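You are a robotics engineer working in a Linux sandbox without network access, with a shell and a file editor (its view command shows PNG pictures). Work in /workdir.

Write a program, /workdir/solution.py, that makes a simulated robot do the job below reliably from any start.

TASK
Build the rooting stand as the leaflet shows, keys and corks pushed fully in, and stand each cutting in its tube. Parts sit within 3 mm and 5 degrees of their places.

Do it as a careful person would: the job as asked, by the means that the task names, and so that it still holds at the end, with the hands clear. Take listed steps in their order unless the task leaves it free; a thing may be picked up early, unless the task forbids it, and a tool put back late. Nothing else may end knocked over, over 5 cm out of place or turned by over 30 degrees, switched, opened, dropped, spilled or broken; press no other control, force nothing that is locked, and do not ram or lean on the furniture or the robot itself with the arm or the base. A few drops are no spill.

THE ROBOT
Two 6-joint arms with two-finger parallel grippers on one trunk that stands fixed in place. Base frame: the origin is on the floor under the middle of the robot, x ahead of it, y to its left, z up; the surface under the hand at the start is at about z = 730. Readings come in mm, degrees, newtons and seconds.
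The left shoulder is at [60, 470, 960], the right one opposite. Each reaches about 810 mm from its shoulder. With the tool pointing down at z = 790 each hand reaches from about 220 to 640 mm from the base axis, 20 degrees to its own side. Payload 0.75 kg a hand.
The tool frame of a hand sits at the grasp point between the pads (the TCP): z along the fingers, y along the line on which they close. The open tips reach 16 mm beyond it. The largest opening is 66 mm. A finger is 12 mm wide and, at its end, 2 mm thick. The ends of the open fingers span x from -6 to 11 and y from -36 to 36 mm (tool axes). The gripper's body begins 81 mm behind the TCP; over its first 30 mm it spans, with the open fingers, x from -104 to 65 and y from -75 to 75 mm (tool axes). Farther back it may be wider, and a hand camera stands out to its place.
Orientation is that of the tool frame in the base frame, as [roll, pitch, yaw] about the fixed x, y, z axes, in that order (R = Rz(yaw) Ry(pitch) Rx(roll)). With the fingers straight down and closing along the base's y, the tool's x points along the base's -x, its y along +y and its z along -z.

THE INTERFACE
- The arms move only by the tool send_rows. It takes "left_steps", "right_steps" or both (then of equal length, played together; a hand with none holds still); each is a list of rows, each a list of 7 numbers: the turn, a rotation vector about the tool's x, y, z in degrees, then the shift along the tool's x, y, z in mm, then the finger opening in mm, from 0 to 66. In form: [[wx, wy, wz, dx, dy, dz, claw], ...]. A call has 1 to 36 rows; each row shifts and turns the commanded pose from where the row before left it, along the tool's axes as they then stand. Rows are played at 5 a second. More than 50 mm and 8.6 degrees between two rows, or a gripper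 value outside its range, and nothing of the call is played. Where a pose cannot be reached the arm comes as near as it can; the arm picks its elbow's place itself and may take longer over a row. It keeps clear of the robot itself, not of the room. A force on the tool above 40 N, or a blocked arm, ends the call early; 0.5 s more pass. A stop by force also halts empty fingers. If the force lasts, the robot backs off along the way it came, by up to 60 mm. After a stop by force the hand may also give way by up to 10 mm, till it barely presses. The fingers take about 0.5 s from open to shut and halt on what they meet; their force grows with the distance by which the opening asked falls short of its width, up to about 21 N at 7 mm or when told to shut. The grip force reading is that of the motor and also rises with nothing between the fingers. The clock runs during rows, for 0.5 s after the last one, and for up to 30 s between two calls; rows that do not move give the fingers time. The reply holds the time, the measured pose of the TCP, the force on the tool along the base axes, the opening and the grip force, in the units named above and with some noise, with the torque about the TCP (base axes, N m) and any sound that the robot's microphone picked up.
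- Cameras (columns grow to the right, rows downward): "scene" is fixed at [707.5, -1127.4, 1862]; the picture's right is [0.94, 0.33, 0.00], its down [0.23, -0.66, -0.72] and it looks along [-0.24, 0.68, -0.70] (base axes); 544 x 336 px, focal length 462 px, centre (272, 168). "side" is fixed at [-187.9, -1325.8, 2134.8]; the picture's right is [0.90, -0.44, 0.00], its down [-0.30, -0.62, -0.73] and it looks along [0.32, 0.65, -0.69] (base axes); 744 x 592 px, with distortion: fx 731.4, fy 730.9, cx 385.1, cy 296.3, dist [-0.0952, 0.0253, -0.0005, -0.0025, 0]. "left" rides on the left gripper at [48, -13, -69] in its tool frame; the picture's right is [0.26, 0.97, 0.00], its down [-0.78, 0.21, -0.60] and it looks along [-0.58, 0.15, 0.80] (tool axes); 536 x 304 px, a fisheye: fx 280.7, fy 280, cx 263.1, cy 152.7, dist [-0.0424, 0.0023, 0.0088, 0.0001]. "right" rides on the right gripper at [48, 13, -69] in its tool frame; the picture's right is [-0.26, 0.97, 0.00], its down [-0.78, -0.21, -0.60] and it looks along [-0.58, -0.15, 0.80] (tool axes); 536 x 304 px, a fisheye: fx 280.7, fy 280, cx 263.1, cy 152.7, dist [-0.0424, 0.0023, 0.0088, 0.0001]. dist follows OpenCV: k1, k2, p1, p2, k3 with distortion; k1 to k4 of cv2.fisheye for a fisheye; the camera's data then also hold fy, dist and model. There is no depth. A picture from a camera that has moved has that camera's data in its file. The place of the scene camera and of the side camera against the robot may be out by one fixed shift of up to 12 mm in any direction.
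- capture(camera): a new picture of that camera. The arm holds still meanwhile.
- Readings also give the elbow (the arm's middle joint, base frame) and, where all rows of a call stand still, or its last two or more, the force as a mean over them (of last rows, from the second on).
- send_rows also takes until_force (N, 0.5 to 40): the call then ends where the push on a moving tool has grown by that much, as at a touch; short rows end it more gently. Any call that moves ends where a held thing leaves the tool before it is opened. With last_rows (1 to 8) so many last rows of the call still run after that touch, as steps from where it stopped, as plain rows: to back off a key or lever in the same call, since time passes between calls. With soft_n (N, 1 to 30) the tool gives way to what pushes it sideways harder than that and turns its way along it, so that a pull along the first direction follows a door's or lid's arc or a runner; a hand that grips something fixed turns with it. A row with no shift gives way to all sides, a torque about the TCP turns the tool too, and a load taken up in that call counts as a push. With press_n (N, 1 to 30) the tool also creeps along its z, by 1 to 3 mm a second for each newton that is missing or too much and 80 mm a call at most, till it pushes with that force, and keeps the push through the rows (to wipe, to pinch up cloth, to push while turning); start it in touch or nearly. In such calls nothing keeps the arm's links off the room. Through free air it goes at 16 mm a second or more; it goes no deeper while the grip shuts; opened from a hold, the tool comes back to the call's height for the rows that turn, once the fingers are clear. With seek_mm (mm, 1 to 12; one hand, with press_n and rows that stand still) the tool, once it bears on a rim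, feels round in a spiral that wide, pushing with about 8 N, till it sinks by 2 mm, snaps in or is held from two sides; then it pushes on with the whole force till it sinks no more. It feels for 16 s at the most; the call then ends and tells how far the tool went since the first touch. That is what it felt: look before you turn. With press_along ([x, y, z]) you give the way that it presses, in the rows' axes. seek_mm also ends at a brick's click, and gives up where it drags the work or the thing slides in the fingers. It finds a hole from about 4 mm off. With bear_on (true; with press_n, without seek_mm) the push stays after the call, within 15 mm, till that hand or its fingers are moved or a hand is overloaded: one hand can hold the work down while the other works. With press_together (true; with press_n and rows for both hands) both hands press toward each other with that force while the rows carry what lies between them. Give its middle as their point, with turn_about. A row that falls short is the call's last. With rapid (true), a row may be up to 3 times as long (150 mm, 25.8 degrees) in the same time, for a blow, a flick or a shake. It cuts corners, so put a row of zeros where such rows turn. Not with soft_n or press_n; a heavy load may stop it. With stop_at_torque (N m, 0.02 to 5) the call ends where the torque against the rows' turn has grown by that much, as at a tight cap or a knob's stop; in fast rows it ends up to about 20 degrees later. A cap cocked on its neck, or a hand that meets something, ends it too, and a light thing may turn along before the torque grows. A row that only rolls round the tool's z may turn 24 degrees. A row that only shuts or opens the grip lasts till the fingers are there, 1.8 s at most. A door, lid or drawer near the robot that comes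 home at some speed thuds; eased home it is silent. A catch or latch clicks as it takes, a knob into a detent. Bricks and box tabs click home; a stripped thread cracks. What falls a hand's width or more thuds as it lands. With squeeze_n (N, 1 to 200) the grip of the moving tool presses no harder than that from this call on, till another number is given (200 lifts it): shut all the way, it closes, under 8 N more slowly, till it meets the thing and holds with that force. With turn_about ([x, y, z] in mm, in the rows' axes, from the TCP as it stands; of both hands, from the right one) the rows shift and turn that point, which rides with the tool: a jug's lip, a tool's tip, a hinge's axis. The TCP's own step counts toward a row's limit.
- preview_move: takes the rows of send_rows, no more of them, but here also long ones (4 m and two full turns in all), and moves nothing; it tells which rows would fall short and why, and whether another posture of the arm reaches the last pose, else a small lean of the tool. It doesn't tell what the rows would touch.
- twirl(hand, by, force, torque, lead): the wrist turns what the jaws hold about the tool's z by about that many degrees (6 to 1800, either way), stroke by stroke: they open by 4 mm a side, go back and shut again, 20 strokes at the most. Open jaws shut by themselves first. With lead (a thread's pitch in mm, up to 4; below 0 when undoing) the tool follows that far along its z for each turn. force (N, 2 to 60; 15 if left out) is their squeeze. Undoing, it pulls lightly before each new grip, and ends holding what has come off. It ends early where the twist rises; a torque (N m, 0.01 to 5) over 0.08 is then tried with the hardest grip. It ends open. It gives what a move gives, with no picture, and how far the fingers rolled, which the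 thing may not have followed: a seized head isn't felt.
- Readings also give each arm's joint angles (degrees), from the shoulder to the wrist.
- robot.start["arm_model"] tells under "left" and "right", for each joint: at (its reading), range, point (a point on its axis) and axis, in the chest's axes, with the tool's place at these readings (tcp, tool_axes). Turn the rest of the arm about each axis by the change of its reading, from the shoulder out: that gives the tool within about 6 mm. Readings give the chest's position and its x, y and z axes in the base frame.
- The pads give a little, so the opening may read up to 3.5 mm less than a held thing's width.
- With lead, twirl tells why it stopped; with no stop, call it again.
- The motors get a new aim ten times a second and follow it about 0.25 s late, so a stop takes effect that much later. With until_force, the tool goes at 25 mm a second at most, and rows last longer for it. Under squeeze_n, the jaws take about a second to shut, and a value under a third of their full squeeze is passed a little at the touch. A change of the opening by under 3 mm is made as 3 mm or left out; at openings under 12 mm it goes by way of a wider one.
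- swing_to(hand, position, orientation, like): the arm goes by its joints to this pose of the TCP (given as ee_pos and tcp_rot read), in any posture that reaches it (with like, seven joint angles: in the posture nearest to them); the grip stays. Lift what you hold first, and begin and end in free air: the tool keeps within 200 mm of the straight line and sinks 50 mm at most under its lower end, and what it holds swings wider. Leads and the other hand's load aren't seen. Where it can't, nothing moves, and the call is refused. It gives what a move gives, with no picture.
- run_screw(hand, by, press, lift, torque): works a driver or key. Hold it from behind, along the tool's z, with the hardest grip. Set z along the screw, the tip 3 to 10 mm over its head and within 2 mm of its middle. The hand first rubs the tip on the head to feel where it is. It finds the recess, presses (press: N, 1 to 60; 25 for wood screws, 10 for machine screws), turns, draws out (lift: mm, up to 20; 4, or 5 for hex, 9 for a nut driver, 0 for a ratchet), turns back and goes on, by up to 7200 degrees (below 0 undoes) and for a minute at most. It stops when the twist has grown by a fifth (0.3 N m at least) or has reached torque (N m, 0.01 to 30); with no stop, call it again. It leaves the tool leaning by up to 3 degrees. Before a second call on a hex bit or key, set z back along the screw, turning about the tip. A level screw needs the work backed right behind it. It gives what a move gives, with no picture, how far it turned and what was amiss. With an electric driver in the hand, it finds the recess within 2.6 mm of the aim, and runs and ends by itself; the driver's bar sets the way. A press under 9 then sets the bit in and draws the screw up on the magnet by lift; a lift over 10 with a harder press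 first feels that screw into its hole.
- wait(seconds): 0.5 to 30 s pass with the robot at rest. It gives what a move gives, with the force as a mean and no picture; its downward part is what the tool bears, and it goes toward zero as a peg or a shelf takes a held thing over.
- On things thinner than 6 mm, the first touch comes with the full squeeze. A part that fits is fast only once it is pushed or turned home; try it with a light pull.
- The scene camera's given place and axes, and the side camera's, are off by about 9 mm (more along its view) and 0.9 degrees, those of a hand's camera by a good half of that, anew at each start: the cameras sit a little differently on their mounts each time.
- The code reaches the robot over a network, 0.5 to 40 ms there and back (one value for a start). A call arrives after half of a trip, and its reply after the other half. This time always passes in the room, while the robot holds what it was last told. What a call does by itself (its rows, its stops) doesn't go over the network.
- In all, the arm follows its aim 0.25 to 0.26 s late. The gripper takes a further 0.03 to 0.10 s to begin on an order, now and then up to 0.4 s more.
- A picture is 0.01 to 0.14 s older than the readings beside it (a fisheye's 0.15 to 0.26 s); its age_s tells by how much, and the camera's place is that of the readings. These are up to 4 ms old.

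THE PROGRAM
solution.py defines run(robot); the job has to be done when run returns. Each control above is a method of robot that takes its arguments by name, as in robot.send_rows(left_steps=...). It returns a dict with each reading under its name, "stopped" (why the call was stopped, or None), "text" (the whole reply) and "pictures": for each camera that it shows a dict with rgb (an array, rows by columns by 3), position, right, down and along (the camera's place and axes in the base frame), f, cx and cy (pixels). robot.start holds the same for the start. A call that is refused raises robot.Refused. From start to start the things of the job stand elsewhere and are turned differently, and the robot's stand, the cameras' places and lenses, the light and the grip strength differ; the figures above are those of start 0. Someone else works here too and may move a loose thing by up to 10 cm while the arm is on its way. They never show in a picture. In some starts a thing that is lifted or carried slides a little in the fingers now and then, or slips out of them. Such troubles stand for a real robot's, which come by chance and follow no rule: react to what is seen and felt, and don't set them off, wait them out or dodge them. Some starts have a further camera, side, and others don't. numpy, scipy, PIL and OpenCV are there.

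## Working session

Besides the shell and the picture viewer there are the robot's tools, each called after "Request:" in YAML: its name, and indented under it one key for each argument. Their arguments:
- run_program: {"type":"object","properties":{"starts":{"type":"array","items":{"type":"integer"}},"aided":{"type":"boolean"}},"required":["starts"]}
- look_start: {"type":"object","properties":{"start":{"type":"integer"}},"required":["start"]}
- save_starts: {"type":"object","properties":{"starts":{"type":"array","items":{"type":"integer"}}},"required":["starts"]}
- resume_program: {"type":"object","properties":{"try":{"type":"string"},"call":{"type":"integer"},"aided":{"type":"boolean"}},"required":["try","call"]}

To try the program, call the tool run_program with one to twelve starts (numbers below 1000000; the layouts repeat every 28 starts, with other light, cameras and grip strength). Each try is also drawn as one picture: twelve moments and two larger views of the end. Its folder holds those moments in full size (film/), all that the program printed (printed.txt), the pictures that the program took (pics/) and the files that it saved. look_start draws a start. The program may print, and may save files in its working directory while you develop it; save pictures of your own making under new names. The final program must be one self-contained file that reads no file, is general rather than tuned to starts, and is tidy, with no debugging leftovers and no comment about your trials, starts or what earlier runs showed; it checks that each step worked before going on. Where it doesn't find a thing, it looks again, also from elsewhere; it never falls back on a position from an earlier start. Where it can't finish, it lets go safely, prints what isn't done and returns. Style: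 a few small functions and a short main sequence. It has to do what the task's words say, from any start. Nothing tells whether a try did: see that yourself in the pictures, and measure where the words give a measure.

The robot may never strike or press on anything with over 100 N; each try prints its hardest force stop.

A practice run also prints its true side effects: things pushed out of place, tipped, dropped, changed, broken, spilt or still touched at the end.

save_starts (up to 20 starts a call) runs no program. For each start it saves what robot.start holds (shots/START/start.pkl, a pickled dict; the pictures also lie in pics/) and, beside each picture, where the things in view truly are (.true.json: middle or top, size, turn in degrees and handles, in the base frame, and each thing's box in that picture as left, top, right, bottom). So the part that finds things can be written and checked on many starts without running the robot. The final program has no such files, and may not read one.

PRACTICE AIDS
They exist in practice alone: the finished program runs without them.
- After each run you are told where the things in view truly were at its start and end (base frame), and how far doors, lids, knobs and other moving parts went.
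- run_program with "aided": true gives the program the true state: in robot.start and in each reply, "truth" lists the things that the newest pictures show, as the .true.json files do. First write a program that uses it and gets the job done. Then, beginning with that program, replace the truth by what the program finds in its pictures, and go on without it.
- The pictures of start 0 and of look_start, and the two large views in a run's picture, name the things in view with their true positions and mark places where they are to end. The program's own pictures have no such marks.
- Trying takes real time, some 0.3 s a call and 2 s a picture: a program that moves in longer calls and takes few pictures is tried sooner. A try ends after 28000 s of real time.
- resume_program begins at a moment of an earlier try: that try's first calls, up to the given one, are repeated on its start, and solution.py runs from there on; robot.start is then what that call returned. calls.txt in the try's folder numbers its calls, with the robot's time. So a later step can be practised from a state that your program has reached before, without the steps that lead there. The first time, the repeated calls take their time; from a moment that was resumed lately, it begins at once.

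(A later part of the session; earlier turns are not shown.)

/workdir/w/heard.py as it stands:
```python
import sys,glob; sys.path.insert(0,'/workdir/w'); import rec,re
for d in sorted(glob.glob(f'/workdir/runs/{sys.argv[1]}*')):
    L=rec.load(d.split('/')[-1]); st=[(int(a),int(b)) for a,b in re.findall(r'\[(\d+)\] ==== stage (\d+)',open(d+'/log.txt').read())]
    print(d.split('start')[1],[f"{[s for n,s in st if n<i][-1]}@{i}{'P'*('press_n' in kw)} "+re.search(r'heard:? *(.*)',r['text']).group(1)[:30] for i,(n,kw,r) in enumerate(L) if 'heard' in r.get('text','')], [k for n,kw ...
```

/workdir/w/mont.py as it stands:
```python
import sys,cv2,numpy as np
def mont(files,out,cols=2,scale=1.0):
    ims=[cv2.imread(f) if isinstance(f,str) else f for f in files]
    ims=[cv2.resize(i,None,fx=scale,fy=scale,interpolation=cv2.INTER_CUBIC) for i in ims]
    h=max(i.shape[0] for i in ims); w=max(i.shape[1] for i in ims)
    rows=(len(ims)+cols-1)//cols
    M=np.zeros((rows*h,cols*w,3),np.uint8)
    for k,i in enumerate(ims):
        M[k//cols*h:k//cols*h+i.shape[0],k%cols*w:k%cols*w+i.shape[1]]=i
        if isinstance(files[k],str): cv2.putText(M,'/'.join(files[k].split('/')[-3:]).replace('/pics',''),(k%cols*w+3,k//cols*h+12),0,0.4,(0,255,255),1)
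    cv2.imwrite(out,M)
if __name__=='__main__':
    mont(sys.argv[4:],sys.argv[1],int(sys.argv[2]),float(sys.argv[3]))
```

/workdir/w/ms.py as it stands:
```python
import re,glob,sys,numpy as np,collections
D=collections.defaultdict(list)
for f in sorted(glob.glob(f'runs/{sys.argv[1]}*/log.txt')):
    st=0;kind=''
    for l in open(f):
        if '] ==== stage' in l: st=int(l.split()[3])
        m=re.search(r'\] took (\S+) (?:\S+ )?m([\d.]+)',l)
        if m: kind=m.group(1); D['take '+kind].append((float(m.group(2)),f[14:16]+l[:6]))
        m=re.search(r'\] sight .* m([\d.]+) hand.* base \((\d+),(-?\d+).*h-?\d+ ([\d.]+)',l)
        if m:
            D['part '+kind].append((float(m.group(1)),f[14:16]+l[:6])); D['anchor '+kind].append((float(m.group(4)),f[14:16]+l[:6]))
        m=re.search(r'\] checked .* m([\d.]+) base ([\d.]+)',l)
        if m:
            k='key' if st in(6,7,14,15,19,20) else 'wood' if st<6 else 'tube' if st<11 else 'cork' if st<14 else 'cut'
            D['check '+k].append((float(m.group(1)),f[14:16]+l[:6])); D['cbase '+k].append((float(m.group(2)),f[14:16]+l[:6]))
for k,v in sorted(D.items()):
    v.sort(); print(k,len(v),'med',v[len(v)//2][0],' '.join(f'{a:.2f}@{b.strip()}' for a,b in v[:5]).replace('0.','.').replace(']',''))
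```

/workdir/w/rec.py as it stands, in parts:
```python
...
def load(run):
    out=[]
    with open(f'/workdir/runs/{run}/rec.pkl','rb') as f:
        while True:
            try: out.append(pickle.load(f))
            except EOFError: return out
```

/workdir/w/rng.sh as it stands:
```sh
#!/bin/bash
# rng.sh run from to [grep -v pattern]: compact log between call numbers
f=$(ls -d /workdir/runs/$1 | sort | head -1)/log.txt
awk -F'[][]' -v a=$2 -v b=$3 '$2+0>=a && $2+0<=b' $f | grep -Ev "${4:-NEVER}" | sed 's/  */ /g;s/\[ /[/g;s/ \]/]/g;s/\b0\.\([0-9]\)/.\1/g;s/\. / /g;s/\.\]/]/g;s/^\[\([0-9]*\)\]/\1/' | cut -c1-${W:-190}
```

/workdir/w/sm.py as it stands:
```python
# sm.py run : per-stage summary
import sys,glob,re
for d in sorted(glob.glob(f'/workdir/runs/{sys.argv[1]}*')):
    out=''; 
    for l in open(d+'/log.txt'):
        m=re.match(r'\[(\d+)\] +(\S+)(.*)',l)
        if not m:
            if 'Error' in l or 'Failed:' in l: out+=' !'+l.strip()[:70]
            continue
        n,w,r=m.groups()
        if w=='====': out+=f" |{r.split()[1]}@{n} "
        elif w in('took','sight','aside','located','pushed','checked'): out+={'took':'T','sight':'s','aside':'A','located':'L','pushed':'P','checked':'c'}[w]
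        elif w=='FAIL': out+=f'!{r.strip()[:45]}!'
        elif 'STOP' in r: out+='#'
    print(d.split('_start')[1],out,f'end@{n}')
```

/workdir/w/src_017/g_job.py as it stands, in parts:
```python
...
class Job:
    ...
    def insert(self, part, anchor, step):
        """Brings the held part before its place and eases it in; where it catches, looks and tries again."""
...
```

```bash
cd /workdir && cat w/x_dev.py && cat w/sub.py && cat w/build.py && cat w/dry.py && cat w/par.sh && ls w runs | head -200
```

```text
import sys,pickle,time,os,io,json,traceback; sys.path.insert(0,'/workdir/w'); import rec
np.set_printoptions(precision=1,suppress=True,linewidth=200)
CFG=json.load(open('/workdir/w/cfg.json'))
KINDS={k.name:k for k in(BASE,WIDE_RAIL,NARROW_RAIL,UPRIGHT,KEY,TUBE,CORK,*CUTTINGS,LEFT_MAT,RIGHT_MAT,TRAY,LEAFLET,GAP,CLUTTER,PLATFORM.kind,HAND_BULK,FOREARM)}
CLASSES={c.__name__:c for c in(Job,Arm,Part,Slack,Step,Move,View)}
LOG=None; T0=time.process_time()
def log(*a):
    if LOG: print(f'[{ROBOT.n}]',*a,file=LOG,flush=True)
class Saver(pickle.Pickler):
    def persistent_id(s,o):
        if isinstance(o,Kind): return 'k'+o.name
        if isinstance(o,rec.Rec): return 'robot'
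        if isinstance(o,type) and o.__name__ in CLASSES: return 'c'+o.__name__
    def reducer_override(s,o):
        if type(o) in(Job,Arm,Part,Slack): return object.__new__,(type(o),),o.__dict__
        if type(o) is View: return object.__new__,(View,),dict(o.__dict__,shades={},rgb=o.rgb.astype(np.float16))
        return NotImplemented
def restore(path,robot):
    class L(pickle.Unpickler):
        def persistent_load(s,i): return robot if i=='robot' else KINDS[i[1:]] if i[0]=='k' else CLASSES[i[1:]]
    return L(open(path,'rb')).load()
def dpose(A,B): D=inv(B)@A; return np.r_[A[:3,3]-B[:3,3],B[:3,:3]@rotvec(D)/DEG]
def brief(M): return f"({M[0,3]:.0f},{M[1,3]:.0f},{M[2,3]-TABLE:.0f})t{np.arccos(np.clip(M[2,2],-1,1))/DEG:.0f}h{np.arctan2(M[1,0],M[0,0])/DEG:.0f}"
def wrap(owner,name,after):
    f=getattr(owner,name) if not isinstance(owner,dict) else owner[name]
    def g(*a,**k):
        r=f(*a,**k); after(r,*a,**k); return r
    owner.__setitem__(name,g) if isinstance(owner,dict) else setattr(owner,name,g)
def said():
    t=ROBOT.last['text']; return ' '.join(l[:160] for l in t.split('\n') if any(w in l.lower() for w in('sound','stop','reach','click','felt','seek','press')))
def rel(job,p):
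    M=inv(job.base.pose)@p.pose; return f"{M[:3,3]} z{M[:2,2]/DEG} h{np.arctan2(M[1,0],M[0,0])/DEG:.1f}"
def true_rel(p=None):
    T=ROBOT.last.get('truth') or []; b=[t for t in T if t['name']=='stand base']
    if not b: return ''
    B=shift(*b[0]['centre'])@turn(z=b[0]['yaw']*DEG)@shift(z=-10); out='TRUE '
    for t in T:
        c=apply(inv(B),t['centre'])
        if t is not b[0] and (p is None or t['name'].split()[-1] in(p.kind.name.split()[-1],'collar'*(p.kind is CORK)) and norm(np.array(t['centre'])-p.middle)<30+60*(p.kind in CUTTINGS)) and abs(c[0])<150 and abs(c[1])<30: out+=f"{t['name'][-4:]}{c.round()}t{t['tilt']} "
    return out
def true_abs(p):
    T=[t for t in ROBOT.last.get('truth') or [] if t['name'].split()[-1] in(p.kind.name.split()[-1],'collar'*(p.kind is CORK))]
    if not T: return ''
    t=min(T,key=lambda t:norm(t['centre']-p.middle)); return f"TRUE d{(p.middle-t['centre']).round()}t{t.get('tilt')}"
def dump(name,job,views):
    for i,v in enumerate(views):
        im=cv2.resize((255*(np.clip(v.rgb[...,::-1],0,255)/255)**.7).astype(np.uint8),None,fx=2,fy=2,interpolation=cv2.INTER_CUBIC)
        for p in job.parts:
            if p.kind in PINCHES and norm(p.middle-v.eye)<330:
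                for u in (v.project(apply(p.pose_in(v),seen_edges(v,p,job.parts)[0]))+.5)*2-.5: cv2.circle(im,(int(round(u[0])),int(round(u[1]))),1,(255,255,0) if not isinstance(p.holder,Arm) else(0,0,255),-1)
        cv2.imwrite(f'd{ROBOT.n:04d}_{name}{i}.jpg',im)
wrap(Arm,'line',lambda r,a,t,*x,**k: log('  line',dpose(a.pose,t),'F',a.force,'' if r else 'STOP',said()))
wrap(Arm,'grip',lambda r,a,o,**k: log('  grip',o,a.width,said()))
wrap(Job,'travel',lambda r,j,a,q: log('  go' if r else 'NOWAY',a.side,(q/DEG).round(),'err',dpose(a.pose,tool_pose(a.side,q))[:3],said()))
wrap(globals(),'search',lambda r,k,*a,**kw: log('search',k.name,[f'{brief(p.pose)} {p.match:.2f}+{p.likeness:.2f}' for p in r]))
wrap(Job,'locate',lambda r,j,p: (log('located',p.kind.name,brief(p.pose),true_abs(p)),CFG.get('dump') and dump('loc',j,r)))
wrap(Job,'set_aside',lambda r,j,p,*a: log('aside',p.kind.name,brief(p.pose),true_abs(p)))
wrap(Job,'aside',lambda m,j,p,*a: log('plan',f'{m.comfort:.4f}',m.comfort and (m.arm.side,brief(m.end))))
wrap(Job,'take',lambda r,j,p,m,*a: log('took',p.kind.name,f'm{p.match:.2f} comfort {m.comfort:.2f} w{m.width} lean {np.arccos(-m.arm.pose[2,2])/DEG:.0f} {m.arm.side}',brief(p.pose)))
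def _sight(vs,j,p,an,n):
    log('sight',rel(j,p),f'm{p.match:.2f} hand',(inv(p.holder.pose)@p.pose)[:3,3],'base',brief(an.pose),f'{an.match:.2f}',true_rel(p))
    if CFG.get('dump'): dump('sight',j,vs)
wrap(Job,'sight',_sight)
def _check(r,j,p,*a):
    log('checked',f'{r:.1f}',rel(j,p),f'm{p.match:.2f} base {j.base.match:.2f}',true_rel(p))
    if CFG.get('dump'): dump('check',j,LAST[-2:])
import collections; LAST=[]; wrap(Arm,'look',lambda r,a: (LAST.append(r),LAST.__delitem__(slice(0,-4)))); wrap(Job,'check',_check)
wrap(Arm,'send',lambda r,a,aims,**k: ('press_n' in k or 'sound' in ROBOT.last['text'].lower()) and log('  pushed' if k else '  heard',brief(a.pose),a.force,said()))
_init=Failed.__init__
Failed.__init__=lambda s,m: (_init(s,m),log('FAIL',m))[0]
def run(robot):
    global LOG,ROBOT
    ROBOT=robot=rec.Rec(robot); LOG=open('log.txt','w')
    if CFG.get('resume'):
        robot.n,first,job=restore('/workdir/runs/'+CFG['resume'],robot)
    else: first,job=0,Job(robot)
    stages=[job.survey,job.move_base]+[lambda s=s: job.fit(s) for s in STEPS]
    try:
        for i in range(first,min(CFG.get('stop',99),len(stages))):
            pickle.dump([(p.kind.name,p.pose) for p in job.parts],open(f'parts{i}.pkl','wb')); log('==== stage',i,f'cpu {time.process_time()-T0:.0f}'); job.attempt(stages[i])
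            Saver(open(f'ck{i+1}.pkl','wb')).dump((robot.n,i+1,job)); log('ck',i+1)
    except BaseException: log(traceback.format_exc()); print(traceback.format_exc()[-100:])
    for a in job.arms:
        with suppress(Failed): job.park(a)
    log('end',true_rel())
def sub(f,a,b,n=1):
    p=f if '/' in f else f'/workdir/src/{f}'; s=open(p).read(); assert s.count(a)>=1,(f,a); open(p,'w').write(s.replace(a,b) if n==0 else s.replace(a,b,n))
def between(f,a,b,new):
    p=f if '/' in f else f'/workdir/src/{f}'; s=open(p).read(); i=s.index(a); j=s.index(b,i) if b else len(s); open(p,'w').write(s[:i]+new+s[j:])
import sys,glob
def source(files=None): return ''.join(open(f).read() for f in sorted(glob.glob('/workdir/src/*.py')) if not files or f.split('/')[-1][0] in files)
if __name__=='__main__':
    open('/workdir/solution.py','w').write(source()+''.join('\n\n'+open(f).read() for f in sys.argv[1:]))
# dry run of the real Job on surveyed scenes (no vision, no sim)
exec(open('/workdir/w/off.py').read())
import resource
K={k.name:k for k in(*KN.values(),LEFT_MAT,RIGHT_MAT,LEAFLET,TRAY,GAP,CLUTTER)}
OUT=[]; VERB=os.environ.get('V')
def brief(M): return f"({M[0,3]:.0f},{M[1,3]:.0f},{M[2,3]-TABLE:.0f})t{np.arccos(np.clip(M[2,2],-1,1))/DEG:.0f}"
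def say(s): OUT.append(s)
def _follow(a,path,touching=False,**k):
    path=np.array(path); bad=np.minimum(path-JOINT_LOW,JOINT_HIGH-path).min()/DEG
    if bad<-1.5: say(f'<lim{bad:.0f}j{np.minimum(path-JOINT_LOW,JOINT_HIGH-path).min(0).argmin()}>')
    step=abs(np.diff(np.r_[[a.joints],path],axis=0)).max()/DEG
    if step>25: say(f'<jump{step:.0f}>')
    a.reading=path[-1].copy(); return True
Arm.follow=_follow; Arm.send=lambda a,*x,**k: True
def _grip(a,o,**k): a.opening=o; a.width=o if o else getattr(a,'want',28)-1
Arm.grip=_grip
class V:
    def __init__(s): s.hand_slack=Slack()
Arm.look=lambda a: V()
adjust=lambda *a,**k: .8
def track(g,*a,**k): g[0].match=.8
def _loc(j,p):
    v=j.look_at(p.middle,130+p.kind.size/2)
    if len(v)<3: say(f'<views{len(v)}>')
    return v
Job.locate=_loc
_take=Job.take
def take(j,p,m,v):
    if not m.comfort: return _take(j,p,m,v)
    m.arm.want=m.width; cf=lambda M:comfort(m.arm.side,(M@m.grasp)[None],np.array([m.opening]),[45*UP],j.others(p)+[Part(p.kind,M)])[0]*100
    say(f"{m.arm.side[0]}{m.comfort*100:.0f}"+(f'({cf(m.start):.0f},{cf(m.end):.0f})' if m.comfort<.1 and p.kind is not BASE else '')+(brief(p.pose)+f'lean{np.arccos(-m.arm.pose[2,2])/DEG:.0f}' if VERB else '')); _take(j,p,m,v)
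Job.take=take
def flat(p):
    z=p.pose[:3,2]; M=turn(z=np.arctan2(z[1],z[0]))@turn(y=np.pi/2); M[:3,3]=p.pose[:3,3]; M[2,3]=apply(p.pose,p.kind.solid.corners)[:,2].min()+12.8; p.put(M)
_aside=Job.set_aside
def aside(j,p,*a): say('A['); _aside(j,p,*a); p.kind is KEY and p.pose[2,2]>.5 and p.put(p.pose@turn(x=-np.arcsin(p.pose[2,1]))); p.kind is TUBE and .1<p.pose[2,2]<.9 and (say('drop'),p.put(p.pose@shift(0,0,0)),flat(p)); say(']'+(brief(p.pose) if VERB else ''))
Job.set_aside=aside
_tr=Job.travel
def travel(j,a,q):
    r=_tr(j,a,q)
    if not r:
        say('~'); poses=tool_pose(a.side,q[None]); F=apply(tool_pose(a.side,q[None],3),np.outer(np.arange(60,300,40),UP))
        say(f'goal{room_with_load(a,q[None],j.parts)[0]:.1f} fore{clearance(F,36,j.parts).min():.0f} start{room_with_load(a,a.joints[None],j.parts)[0]:.0f}')
    return r
Job.travel=travel
_wa=Job.work_at
def work_at(j,poses,o):
    a,t=_wa(j,poses,o); say(f'w{a.side[0]}{comfort(a.side,t[None],np.array([o]),[],j.parts)[0]*100:.0f}'); return a,t
Job.work_at=work_at
_f=Failed.__init__; Failed.__init__=lambda s,m: (_f(s,m),say(f'!{m}!'))[0]
def make(s):
    c=pickle.load(open(f'/workdir/w/cal_{s}.pkl','rb')); job=Job(Stub(pickle.load(open(f'/workdir/shots/{s}/start.pkl','rb'))))
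    job.parts+=[Part(K[n],M) for n,M in c['parts']+c['small']]; g=lambda k:[p for p in job.parts if p.kind is k][0]
    job.base=g(BASE); job.edge=g(GAP).pose[0,3]; job.lane=(g(LEFT_MAT).middle[1]+g(RIGHT_MAT).middle[1])/2
    job.lane_width=g(LEFT_MAT).middle[1]-g(RIGHT_MAT).middle[1]-220
    for p in job.loose(*CUTTINGS): p.put(shift(*p.pose[:3,3])@turn(z=-30*DEG))
    for a in job.arms: a.reading=SURVEY[-1]*MIRROR[a.side] if a.side=='right' else PARK*MIRROR[a.side]
    return job
if __name__=='__main__':
  import builtins; _p=print; print=lambda *a: None
  for s in map(int,sys.argv[1:]):
    OUT.clear(); job=make(s); t=time.process_time()
    try:
        job.attempt(job.move_base)
        for i,step in enumerate(STEPS):
            if i in(0,2,4,6,9,12,14,17): say('|')
            if i>=17 and VERB:
                try: job.squeeze_key(step,3)
                except Failed: pass
            job.attempt(job.fit,step)
        for a in job.arms: job.park(a)
    except Failed: say('GAVE UP')
    _p(s,' '.join(OUT),f'{time.process_time()-t:.0f}s',resource.getrusage(0).ru_maxrss//1024,flush=True)
#!/bin/bash
# par.sh script starts...
export OMP_NUM_THREADS=1 OPENBLAS_NUM_THREADS=1
f=$1; shift; a=("$@"); n=$(( (${#a[@]}+1)/2 ))
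python3 $f ${a[@]:0:$n} > /workdir/w/o1.txt 2>&1 &
python3 $f ${a[@]:$n} > /workdir/w/o2.txt 2>&1; wait
cat /workdir/w/o1.txt /workdir/w/o2.txt | sed 's/np.float64//g;s/array//g;s/  */ /g;s/\b0\.\([0-9]\)/.\1/g'
runs:
002_start1
004_start0
005_start0
005_start5
006_start0
006_start21
007_start1
007_start10
007_start2
007_start3
007_start4
007_start5
007_start6
007_start7
007_start8
007_start9
008_start0
008_start11
008_start12
008_start13
008_start14
008_start15
008_start16
008_start17
008_start18
009_start19
009_start20
009_start21
009_start22
009_start23
009_start24
009_start25
009_start26
009_start27
010_start26
011_start1
011_start11
011_start21
011_start26
012_start11
013_start1
013_start11
013_start21
013_start26
014_start1
014_start11
014_start20
014_start21
014_start26
014_start5
015_start11
016_start11
017_start30
017_start32
017_start34
017_start36
017_start38
017_start40
017_start41
017_start46
017_start50
017_start51
018_start11

w:
__pycache__
a.png
an1.py
an2.py
an3.py
an4.py
an5.py
an6.py
an7.py
an8.py
b.png
body.py
build.py
c.png
c1.py
c2.py
c3.py
c4.py
cal.pkl
cal_0.pkl
cal_1.pkl
cal_10.pkl
cal_11.pkl
cal_12.pkl
cal_13.pkl
cal_14.pkl
cal_15.pkl
cal_16.pkl
cal_17.pkl
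cal_18.pkl
cal_19.pkl
cal_2.pkl
cal_20.pkl
cal_21.pkl
cal_22.pkl
cal_23.pkl
cal_24.pkl
cal_25.pkl
cal_26.pkl
cal_27.pkl
cal_3.pkl
cal_4.pkl
cal_5.pkl
cal_6.pkl
cal_7.pkl
cal_8.pkl
cal_9.pkl
carve.pkl
carve.py
carve2.py
cfg.json
ck1.py
ck2.py
corks.pkl
creep.py
creep2.py
cu1.py
cu2.py
dev.py
dry.py
e1.py
ed1.py
ed10.py
ed2.py
ed3.py
ed4.py
ed5.py
ed6.py
ed7.py
ed8.py
ed9.py
f0.py
f1.py
f2.py
fing.py
geo.py
h1.py
h2.py
h3.py
h4.py
h5.py
heard.py
k1.py
k2.py
keys.py
kin.py
ky1.py
last_dev.py
lg.sh
m1.py
m2.py
m3.py
m4.py
m5.py
m6.py
m7.py
map.py
mem.py
mo.py
mont.py
ms.py
o1.txt
o2.txt
o3.txt
off.py
p1.py
p2.py
p3.py
p4.py
p5.py
par.sh
plot.py
prof.py
pv.pkl
pv.py
pv2.py
q1.py
q2.py
q3.py
q4.py
raw.py
rec.py
rng.sh
show.py
sm.py
src_013
src_016
src_017
stops.py
sub.py
sv.py
t1.py
t2.py
tab.py
```

View /workdir/start0/pics/000_side.png

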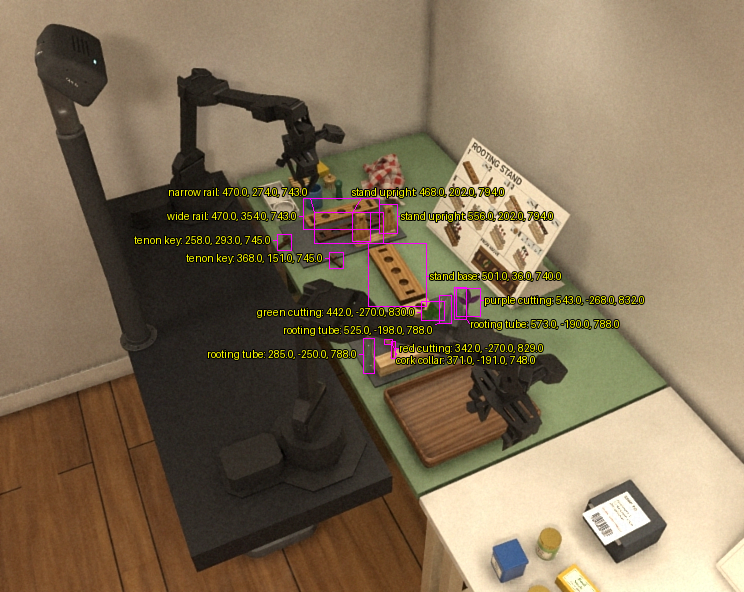

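```bash
cd /workdir && grep -n -B2 -A6 "swing_to" solution.py | head -60; cat w/rec.py; python3 w/heard.py 017 | cut -c1-260 | head -30; cat w/zoom.py; cat w/z8.py | head -60
```

```text
1554-    for k in range(3):
1555-        M=tool_pose('right',R.aim); t=time.time()
1556:        r=robot.swing_to(hand='right',position=M[:3,3].tolist(),orientation=Rotation.from_matrix(M[:3,:3]).as_euler('xyz',degrees=True).tolist()); R.take(r)
1557-        log('swing',(R.reading-sag(R.reading)-R.aim)/DEG,(R.pose-M)[:3,3],r['time_s'],[l for l in r['text'].split('\n') if not l.startswith(('left','right_','chest','time','truth',' '))])
1558-        trav(R,SURVEY[3*k])
1559-    tour()
1560-    # body
1561-    R.grip(40); out=[]; trav(R,np.radians([20,-10,110,0,70,0])); t0=time.time()
1562-    while len(out)<450 and time.time()-t0<240:
import pickle,time,cv2,numpy as np
def pack(r):
    r=dict(r); r['pictures']={k:dict(p,rgb=cv2.imencode('.png',p['rgb'])[1]) for k,p in (r.get('pictures') or {}).items()}; return r
def unpack(r):
    r=dict(r); r['pictures']={k:dict(p,rgb=cv2.imdecode(p['rgb'],1)) for k,p in r['pictures'].items()}; return r
class Rec:
    def __init__(s,robot): s.robot=robot; s.start=robot.start; s.Refused=robot.Refused; s.f=open('rec.pkl','wb'); s.n=0; s.last=robot.start; s.truth={}; s.log('start',{},robot.start)
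    def log(s,name,kw,r): pickle.dump((name,kw,pack(r)),s.f); s.f.flush()
    def __getattr__(s,name):
        def call(**kw):
            r=getattr(s.robot,name)(**kw); s.n+=1; s.log(name,kw,r); s.last=r; return r
        return call
def load(run):
    out=[]
    with open(f'/workdir/runs/{run}/rec.pkl','rb') as f:
        while True:
            try: out.append(pickle.load(f))
            except EOFError: return out
30 ['11@797P snap', '12@884P snap', '13@980P snap', '14@999 pop'] ['heard']
32 ['11@795P snap', '12@866P snap', '13@1068P snap'] ['heard']
34 ['6@300 thud, thud'] ['heard']
36 ['11@739P snap', '12@794 snap', '13@895P snap', '16@994 thud', '17@1042 thud', '18@1090 thud'] ['heard']
38 [] []
40 ['11@629P snap', '12@689P snap', '13@836P snap'] ['heard']
41 ['7@364 thud', '11@778P snap', '12@834P snap', '13@874 thud'] ['heard']
46 ['11@718 snap', '12@807P snap', '13@863P snap', '20@1154 pop'] ['heard']
50 ['11@725P snap', '12@780P snap'] ['heard']
51 ['11@773P snap', '12@843P snap', '13@895P snap', '16@1013 thud', '17@1061 thud'] ['heard']
# zoom.py run name half scale calls... : crops of raw pictures round the true place of a thing
exec(open('/workdir/w/off.py').read()); exec(open('/workdir/w/x_dev.py').read())
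def replay(run,ck):
    L=rec.load(run); rb=Stub(None); n,_,job=restore(f'/workdir/runs/{run}/ck{ck}.pkl',rb)
    def view(i):
        j=max(j for j in range(i) if 'left_ee_pos' in L[j][2]); [a.take(L[j][2]) for a in job.arms]
        rb.next=rec.unpack(L[i][2]); v=job.arms[L[i][1]['camera']=='right'].look(); v.truth=L[i][2].get('truth'); return v
    return L,job,view
def grid(ims,cols):
    ims=ims+[0*ims[0]]*(-len(ims)%cols); cv2.imwrite('/workdir/w/a.png',np.vstack([np.hstack(ims[i:i+cols]) for i in range(0,len(ims),cols)]))
def caps(L,a,b): return [i for i in range(a,b+1) if L[i][0]=='capture']
import pickle,glob,collections
D=collections.defaultdict(list)
for f in glob.glob('/workdir/w/z7_*.pkl'):
    for n,there,s,k,m,l,a,b in pickle.load(open(f,'rb')):
        if there or (abs(a)<8 or 'key' in n and a>-6) and b<(12 if 'cut' in n else 4): D[n.split()[-1],there].append((m,l))
for k,v in sorted(D.items()):
    v.sort(key=lambda x:(x[1] if k[0] in('cutting','cork') else x[0]),reverse=not k[1]); print(k,len(v),' '.join(f'{m:.2f}/{l:.2f}' for m,l in v[:12]).replace('0.','.'))
```

```bash
cd /workdir && python3 w/ms.py 017 | cut -c1-220; grep -h -i "slip\|left the\|leaves" runs/017_*/log.txt | cut -c1-220 | head; cat w/z7.py; cat w/off.py
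```

```text
anchor cork 59 med 0.73 .64@41[876 .64@50[79 s .65@50[73 s .68@41[819 .70@30[826
anchor green 10 med 0.75 .63@51[1006 .73@32[1171 .74@32[1160 .74@40[967 .74@51[996
anchor key 60 med 0.74 .49@41[362 .56@34[294 .65@34[403 .69@40[356 .69@50[357
anchor narrow 20 med 0.77 .63@40[244 .67@41[265 .70@34[248 .70@50[316 .71@30[245
anchor purple 8 med 0.73 .61@51[1054 .67@36[1034 .68@32[1229 .71@51[1044 .73@46[1039
anchor red 8 med 0.69 .57@32[1297 .62@32[1285 .66@51[1156 .68@51[1140 .69@36[1083
anchor tube 88 med 0.73 .67@30[460 .68@32[726 .68@40[566 .69@30[550 .69@51[590
anchor upright 47 med 0.77 .64@30[108 .64@41[142 .69@34[123 .72@32[201 .72@41[134
anchor wide 20 med 0.76 .65@41[226 .66@50[264 .71@40[202 .72@30[203 .73@34[207
cbase cork 46 med 0.72 .63@40[635 .67@41[767 .70@41[784 .70@41[825 .71@30[786
cbase cut 13 med 0.7 .66@32[1188 .68@32[1248 .68@51[1065 .69@51[1017 .70@36[1094
cbase key 78 med 0.74 .39@30[1013 .58@32[1106 .60@46[1157 .66@36[1115 .66@40[895
cbase tube 24 med 0.75 .71@41[588 .71@41[636 .72@30[426 .72@30[477 .72@30[745
cbase wood 38 med 0.75 .71@30[113 .71@30[164 .71@34[212 .71@41[147 .72@30[208
check cork 46 med 0.7 .63@51[900 .66@32[801 .66@40[635 .66@41[784 .67@30[971
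check cut 13 med 0.64 .52@51[1065 .54@32[1188 .55@36[1094 .57@36[998 .58@51[1017
check key 78 med 0.75 .52@30[1013 .57@46[1157 .58@36[1102 .61@32[1106 .67@36[1115
check tube 24 med 0.79 .68@41[716 .74@30[745 .74@36[693 .75@30[426 .75@41[588
check wood 38 med 0.74 .65@30[164 .67@34[212 .68@32[258 .68@41[147 .69@34[128
part cork 59 med 0.64 .55@32[1001 .56@32[991 .57@32[1051 .57@40[672 .57@40[809
part green 10 med 0.7 .64@40[954 .65@32[1160 .66@32[1171 .70@36[987 .70@40[967
part key 60 med 0.72 .58@36[75 s .59@41[362 .65@40[344 .66@34[403 .66@40[356
part narrow 20 med 0.72 .62@50[303 .64@41[254 .64@41[265 .65@30[230 .65@34[235
part purple 8 med 0.71 .69@32[1213 .69@32[1229 .69@51[1054 .71@36[1026 .71@36[1034
part red 8 med 0.71 .61@36[1075 .66@32[1285 .69@32[1297 .71@36[1083 .71@51[1140
part tube 88 med 0.73 .58@51[119 .60@51[128 .68@30[503 .68@30[598 .69@30[540
part upright 47 med 0.69 .61@41[181 .63@30[108 .64@41[142 .65@46[136 .66@30[99 s
part wide 20 med 0.76 .64@40[177 .66@41[210 .66@50[245 .70@50[274 .71@36[248
take base 10 med 0.7 .64@38[68 t .68@32[154 .68@36[104 .70@30[66 t .70@50[134
take cork 29 med 0.61 .49@32[984 .55@40[653 .56@32[764 .56@41[746 .56@50[66 t
take green 5 med 0.63 .43@51[987 .61@32[1151 .63@36[971 .70@46[941 .77@40[945
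take key 30 med 0.71 .59@50[434 .61@41[285 .66@30[318 .66@32[531 .66@41[402
take narrow 9 med 0.73 .70@50[296 .71@30[223 .71@36[281 .72@51[342 .73@41[247
take purple 4 med 0.63 .56@36[1018 .60@32[1205 .63@51[1036 .66@46[1018
take red 4 med 0.64 .57@36[1067 .60@51[1133 .64@32[1278 .67@46[1075
take tube 39 med 0.72 .58@41[558 .59@41[65 t .60@32[586 .60@32[709 .61@41[689
take upright 20 med 0.68 .53@51[187 .62@32[184 .63@30[143 .66@38[96 t .66@51[230
take wide 10 med 0.81 .76@41[203 .80@32[273 .80@51[295 .81@30[178 .81@34[185
[68] FAIL the tube has slipped out of the fingers
[230]   line [ 0.  -0.1  1.  -0.2  0.   0. ] F [ 2.2 -2.6 -0.3] STOP stopped in row 2 (left hand): the held thing left the tool; the commanded pose is now the measured one
[238] FAIL the wide rail has slipped out of the fingers
[552]   line [ 0.  -0.3 -7.7  0.1 -0.  -0. ] F [-0.8  0.3  0.4] STOP stopped in row 5 (left hand): the held thing left the tool; the commanded pose is now the measured one
[552] FAIL the tube has slipped out of the fingers
exec(open('/workdir/w/zoom.py').read())
import re
STUB={k:Kind('',k.colour,Solid([turned((112,2.8),(136,2.8))]),hull=Solid([turned((112,2.8),(136,2.8))],step=1.5)) for k in CUTTINGS}
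def score(job,part,step,views):
    part.put(job.base.pose@step.place,job.base); frame=job.base.pose@step.place@turn(x=np.pi/2)
    track([part],views,job.parts,frame,1+9*abs(step.way[[0,2,1]]),2,2,.68)
    off=apply(inv(job.base.pose),part.middle)-apply(step.place,part.kind.middle); masks={v:v.free for v in views}
    lk=likeness(part.kind,part.pose[None],masks)[0]
    if part.kind in CUTTINGS:
        P=job.base.pose@step.place@np.array([shift(x,y) for x in range(-4,5) for y in range(-4,5)]); lk=likeness(STUB[part.kind],P,masks).max()
    return part.match,lk,off@step.way,norm(np.cross(off,step.way))
R=[]
for s in sys.argv[1:]:
  run='017_start'+s; log_=open(f'/workdir/runs/{run}/log.txt').read()
  cks={int(k):int(n) for n,k in re.findall(r'\[(\d+)\] ck (\d+)',log_)}; L=rec.load(run); rec.load=lambda r,L=L,f=rec.load,run=run:L if r==run else f(r)
  for k in (3,4,5,6,7,8,9,10,11,12,13,14,16,17,18,19):
    if k not in cks: break
    L,job,view=replay(run,k); n=cks[k]; views=[view(i) for i in caps(L,n-3,n)[-2:]]; job.track_anchor(job.base,views)
    if k!=16:
        step=STEPS[k-3]; p=min((p for p in job.parts if p.kind is step.kind),key=lambda p:norm(p.middle-apply(job.base.pose@step.place,p.kind.middle)))
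        gone=(s=='36' and k>16) or (s=='51' and k in(17,18))
        R.append((step.kind.name,not gone,s,k-1,*score(job,p,step,views)))
    if k not in(14,19):
        step=STEPS[k-2]; p=Part(step.kind,np.eye(4)); job.parts.append(p); R.append((step.kind.name,False,s,k,*score(job,p,step,views)))
pickle.dump(R,open(f'/workdir/w/z7_{sys.argv[1]}.pkl','wb'))
# offline helpers
import sys,pickle,time,types,os,glob; sys.path.insert(0,'/workdir/w')
import rec,build
from mont import mont
exec(compile(build.source(),'solution_src','exec'))
np.set_printoptions(precision=2,suppress=True,linewidth=170)
class Stub:
    def __init__(s,start): s.start=start
    def capture(s,camera): return s.next
KN={'stand base':BASE,'wide rail':WIDE_RAIL,'narrow rail':NARROW_RAIL,'stand upright':UPRIGHT,'tenon key':KEY,'rooting tube':TUBE,'cork collar':CORK,**{k.name:k for k in CUTTINGS}}
def survey_run(s): return sorted(glob.glob(f'/workdir/runs/00[789]_start{s}'))[-1].split('/')[-1]
def load_views(run,n=None):
    L=rec.load(run); robot=Stub(rec.unpack(L[0][2])); arms={s:Arm(robot,s) for s in SHOULDERS}; views=[]; truth={}; arms['left'].partner,arms['right'].partner=arms['right'],arms['left']
    for name,kw,r in L[1:]:
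        if name=='capture':
            robot.next=rec.unpack(r); views.append(arms[kw['camera']].look()); views[-1].truth=r.get('truth')
            for t in r.get('truth') or []: truth[(t['name'],tuple(t['centre']))]=t
            if len(views)==n: break
        elif 'left_ee_pos' in r:
            for a in arms.values(): a.take(r)
    return arms,views,list(truth.values())
def truth_part(t):
    k=KN[t['name']]; c=k.middle if k not in CUTTINGS else (k.bulk.low+k.bulk.high)/2
    return Part(k,shift(*t['centre'])@turn(z=t['yaw']*DEG)@shift(*-c))
def draw(v,parts,scale=2,gamma=.7):
    im=cv2.resize((255*(np.clip(v.rgb[...,::-1],0,255)/255)**gamma).astype(np.uint8),None,fx=scale,fy=scale,interpolation=cv2.INTER_CUBIC)
    for p in parts:
        P,_=seen_edges(v,p,parts)
        for u in (v.project(apply(p.pose_in(v),P))+.5)*scale-.5: cv2.circle(im,(int(round(u[0])),int(round(u[1]))),1 if scale>2 else 0,(255,255,0),-1)
    return im
def crop(v,parts,c,r=45,scale=4):
    im=draw(v,parts,scale); u=(v.project(np.array(c,float))*scale).astype(int); im=cv2.copyMakeBorder(im,*[r*scale]*4,0)
    return im[max(u[1],0):max(u[1],0)+2*r*scale,max(u[0],0):max(u[0],0)+2*r*scale]
def ortho(v,M,xr,yr,ppm=5,gamma=.7,tick=10):
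    x,y=np.meshgrid(np.arange(*xr,1/ppm),np.arange(yr[1],yr[0],-1/ppm)); uv=v.project(apply(M,np.stack([x,y,0*x],-1).reshape(-1,3))).reshape(*x.shape,2).astype(np.float32)
    im=cv2.remap((255*(v.rgb[...,::-1]/255)**gamma).astype(np.uint8),uv[...,0],uv[...,1],cv2.INTER_CUBIC)
    for t in range(int(np.ceil(xr[0]/tick))*tick,int(xr[1]),tick):
        X=int((t-xr[0])*ppm); cv2.line(im,(X,0),(X,8),(255,255,0)); cv2.putText(im,str(t),(X-8,18),0,.3,(255,255,0))
    for t in range(int(np.ceil(yr[0]/tick))*tick,int(yr[1]),tick):
        Y=int((yr[1]-t)*ppm); cv2.line(im,(0,Y),(8,Y),(255,255,0)); cv2.putText(im,str(t),(10,Y+3),0,.3,(255,255,0))
    return im
def calvec(a): return np.r_[[s.x.sum()/DEG for s in a.offsets],a.mount[1].x[:3],a.mount[1].x[3:]/DEG]
def calibrated(s):
    arms,views,truth=load_views(survey_run(s)); c=pickle.load(open(f'/workdir/w/cal_{s}.pkl','rb'))
    for h,a in arms.items():
        for x,y in zip((*a.offsets,a.mount[1]),c['cal'][h]): x.x=y
        learn_colours(a,[v for v in views if v.arm is a])
    for v,x in zip(views,c['hs']): v.hand_slack.x=x; v.update(); v.mask_fingers()
    K={k.name:k for k in(*KN.values(),LEFT_MAT,RIGHT_MAT,LEAFLET,TRAY)}; parts=[Part(K[n],M) for n,M in c['parts']]
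    b=[p for p in parts if p.kind is BASE][0]; d=b.middle-[t for t in truth if t['name']=='stand base'][0]['centre']
    for t in truth: t['centre']=list(t['centre']+d)
    return arms,views,truth,parts
```

```bash
cd /workdir && python3 - <<'E'
import sys; sys.path.insert(0,'w'); import rec
for run,n in(('017_start30',999),('017_start46',1154)):
    L=rec.load(run); print(L[n][0],{k:v for k,v in L[n][1].items() if 'steps' not in k},[l for l in L[n][2]['text'].split('\n') if not l.startswith(('left_','right_','chest','truth',' '))][:6])
c=[x for x in L if x[0]=='capture'][5]; print(c[2].keys(), c[2]['text'][:600])
E
w/rng.sh 017_start30 990 1005 | cut -c1-200; w/rng.sh 017_start46 1145 1160 | cut -c1-200; grep -l "slipped" runs/017_*/log.txt; python3 w/sm.py 017 | cut -c1-420
```

```text
send_rows {} ['time_s: 1908.4', "left joints allow a turn about the tool's z of: [180.0, -160.0]", 'heard: pop']
send_rows {} ['time_s: 2133.5', "left joints allow a turn about the tool's z of: [30.0, -310.0]", 'heard: pop']
dict_keys(['stopped', 'text', 'taken', 'truth', 'pictures']) taken
990 go right [91 31 85 -48 72 -131] err [-1.6 -2.1 -2.5] 
992 go right [71 53 30 -10 108 -134] err [2.4 -2.5 -2.5] 
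993 checked 1.4 [-96.7 -.4 85.9] z[.2 -0] h1.1 m0.73 base .74 TRUE key[96 1 97]t0 
994 grip 42.851750099549776 42.9 
995 go right [-20 -15 100 0 85 0] err [6.6 -1.8 9.1] 
996 go left [-67 39 68 0 73 -8] err [77.9 54.1 -31.4] 
998 line [21 18 -18.9 .8 3 3.5] F [2.7 15.1 7.2] 
999 line [14.3 7.4 -5.9 .4 .7 2.4] F [11.3 4.5 -1.6] 
1000 line [13.3 7.7 -5.4 .6 .3 1.8] F [20.1 -4.6 .1] 
1001 line [18.3 9.3 -7.1 .7 .1 2.1] F [7 -8.9 .7] STOP stops so far: 1 stopped in row 3 (left hand): the arm was blocked (hand on something outside); the commanded pose is now the measured o
1002 line [11.8 8.2 -2.6 .7 .4 1.7] F [4.7 1.6 -6.1] stops so far: 1
1003 line [13.2 5.1 6.9 -.5 -.3 1.8] F [7.7 3.9 12.4] stops so far: 1
1004 line [13.5 4.3 7.1 -.7 -.4 1.6] F [7.8 11.9 11.8] stops so far: 1
1005 line [13.2 4.1 7.2 -.6 -.4 1.5] F [6.5 18.4 11.6] stops so far: 1
1145 grip 0 27.5 
1146 grip 39.5 39.7 
1146 grip 39.5 39.7 
1147 line [-.7 -.6 -.7 0 -.1 -.1] F [7.1 6.9 -6.1] 
1147 grip 66 65.8 
1148 go left [-34 19 107 -54 58 80] err [119.6 134.3 -44.8] 
1150 checked -.6 [-94.6 .9 86.5] z[-0 -.8] h0.4 m0.78 base .75 TRUE key[-95 1 97]t0 
1150 ck 20
1150 ==== stage 20 cpu 267
1151 go right [-20 -15 100 0 85 0] err [-0 1.6 -.2] 
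1151 grip 66 65.8 
1152 go left [-35 27 78 -9 62 95] err [-49.9 -.4 -61.2] 
1154 go left [-56 52 38 30 96 141] err [-13.7 6.2 -21.6] 
1156 go left [-32 54 29 -15 100 161] err [-5.2 12.7 -21.3] 
1157 checked 1.0 [96.2 -2 84.5] z[-.2 -1.4] h179.8 m0.57 base .60 TRUE key[89 -21 102]t15 
1158 grip 41.90953647711953 41.8 
1160 go left [-30 28 117 -127 32 -32] err [66.9 -25.6 42.4] 
runs/017_start34/log.txt
runs/017_start38/log.txt
runs/017_start46/log.txt
30  |0@0  |1@50 LTL |2@77 LTssc |3@113 LTssc |4@164 LTssc |5@208 LTssc |6@250 LTsscc |7@304 LTssccc |8@371 LTssc |9@426 LTssc |10@477 LTssALTssssssss!the tube won't go in!ssLTssALTssc |11@745 LTsscPc |12@803 LTssALTsscPc |13@890 LTssALTsscPc |14@986 c#c |15@1013 !the key isn't in its place!!the key isn't to be seen!!the key isn't to be seen!!the key isn't to be seen!!the key isn't to be seen! !<run_path>.Failed: the 
32  |0@0  |1@50 LTssssssALTL |2@165 LTssc |3@206 L!the upright has been moved!LTssc |4@258 LTssc |5@307 LTssc |6@345 LTssALTssALTsscc |7@476 LTssALTsscc |8@570 LTssc |9@626 LTssc |10@682 LTssc |11@747 LTsscPc |12@801 LTsscPc |13@872 !the cork isn't to be seen!L!the cork can't be reached!L!the cork can't be reached!LTssALTsscPc |14@1074 cc |15@1099 cc |16@1123 L!the green cutting has been moved!LTssc |17@1188 LTssc |1
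34  |0@0  |1@50 LT!the tube has slipped out of the fingers!LTL |2@93 LTssc |3@128 LTssc |4@167 LTssc |5@212 LTssc |6@253 LTss!the key isn't in its place!!the key isn't to be seen!L####TssALTss!the key isn't in its place!!the arm was stopped on its way!!the arm was stopped on its way! !<run_path>.Failed: the arm was stopped on its way!the arm was stopped on its way! end@435
36  |0@0  |1@50 LTssALTL |2@115 LTssssc |3@179 LTssc |4@227 LTssc |5@267 LTssssc |6@335 LTsscc |7@394 LTssALTssccc |8@501 LTssc |9@562 LTssc |10@613 LTssALTssc |11@693 LTsscPc |12@745 LTsscPc |13@801 L!the arm was stopped on its way!L!the arm was stopped on its way!L!the arm was stopped on its way!LTssscPc |14@900 cc |15@925 cc |16@952 LTssc |17@998 LTssc |18@1046 LTssc |19@1094 c |20@1102 c!there is no room for the 
38  |0@0  |1@50 LTL |2@79 LTsssssc |3@160 LTssc |4@203 LTs#!the wide rail has slipped out of the fingers!!the arm was stopped on its way!!the arm was stopped on its way!!the arm was stopped on its way!!the arm was stopped on its way! !<run_path>.Failed: the arm was stopped on its way end@247
40  |0@0  |1@50 LTL |2@74 LTssc |3@116 LTssc |4@156 LTssc |5@207 LTssc |6@249 LTssccc |7@321 LTssALTsscc |8@422 LTssc |9@482 LTssc |10@533 LTssc |11@582 LTsscPc |12@635 LTsscPc |13@695 LT!the arm was stopped on its way!s####sLTssALTsscPc |14@841 cc |15@866 cc |16@895 L!the green cutting has been moved!L!the green cutting has been moved!L!the green cutting has been moved!LTssc |17@1002 L!the purple cutting has been mo
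41  |0@0  |1@50 LTssALTL |2@114 LTssc |3@147 LTssc |4@186 LTssc |5@231 LTssc |6@270 LTsscc |7@326 LTss!the key isn't in its place!LTssALTssALTsscc |8@539 LTssc |9@588 LTssc |10@636 LTssALTssc |11@716 LTsscPc |12@784 LTsscPc |13@840 LTs#s!the cork isn't in its place!!the cork isn't to be seen!!no cork is to be found!!no cork is to be found!!no cork is to be found! !<run_path>.Failed: no cork is to be found end@1059
46  |0@0  |1@50 LTL |2@76 LTssc |3@113 LTssc |4@151 LTssc |5@194 LTssc |6@236 LTsscc |7@294 LTsscc |8@351 LTssc |9@406 LTssc |10@465 LTssALTssALT#!the tube has slipped out of the fingers!!the tube isn't to be seen!LTssc |11@670 LTsscPcPcPc |12@755 LTsscPc |13@813 LTsscPc |14@869 cc |15@893 cc |16@921 LTssc |17@999 LTssc |18@1057 LTssc |19@1125 cc |20@1150 cc end@1180
50  |0@0  |1@50 LTssALTssALTL |2@145 LTssc |3@180 LTssc |4@221 LTsssc |5@279 LTssc |6@321 LTsscc |7@381 LTssALTssALTssccc |8@528 LTssc |9@577 LTssc |10@634 LTssc |11@681 LTsscPc |12@730 LTsscPc |13@786 L#!the cork isn't between the fingers!!the cork isn't to be seen!!the cork isn't to be seen!!the cork isn't to be seen!L!the cork can't be reached! !<run_path>.Failed: the cork can't be reached end@1022
51  |0@0  |1@50 LTssALTssALTL |2@170 LTssc |3@214 LTssssc |4@279 LTssc |5@327 LTssc |6@370 LTsscc |7@437 LTsscc |8@499 LTssc |9@551 LTssssc |10@634 LTssALTssc |11@722 LTsscPc |12@779 LTsscPc |13@849 LTsscPc |14@900 cc |15@927 ccc |16@969 LTssc |17@1017 LTssc |18@1065 L!the arm was stopped on its way!L!the arm was stopped on its way!L!the arm was stopped on its way!LTssc |19@1182 cc |20@1211 ccc end@1257
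```

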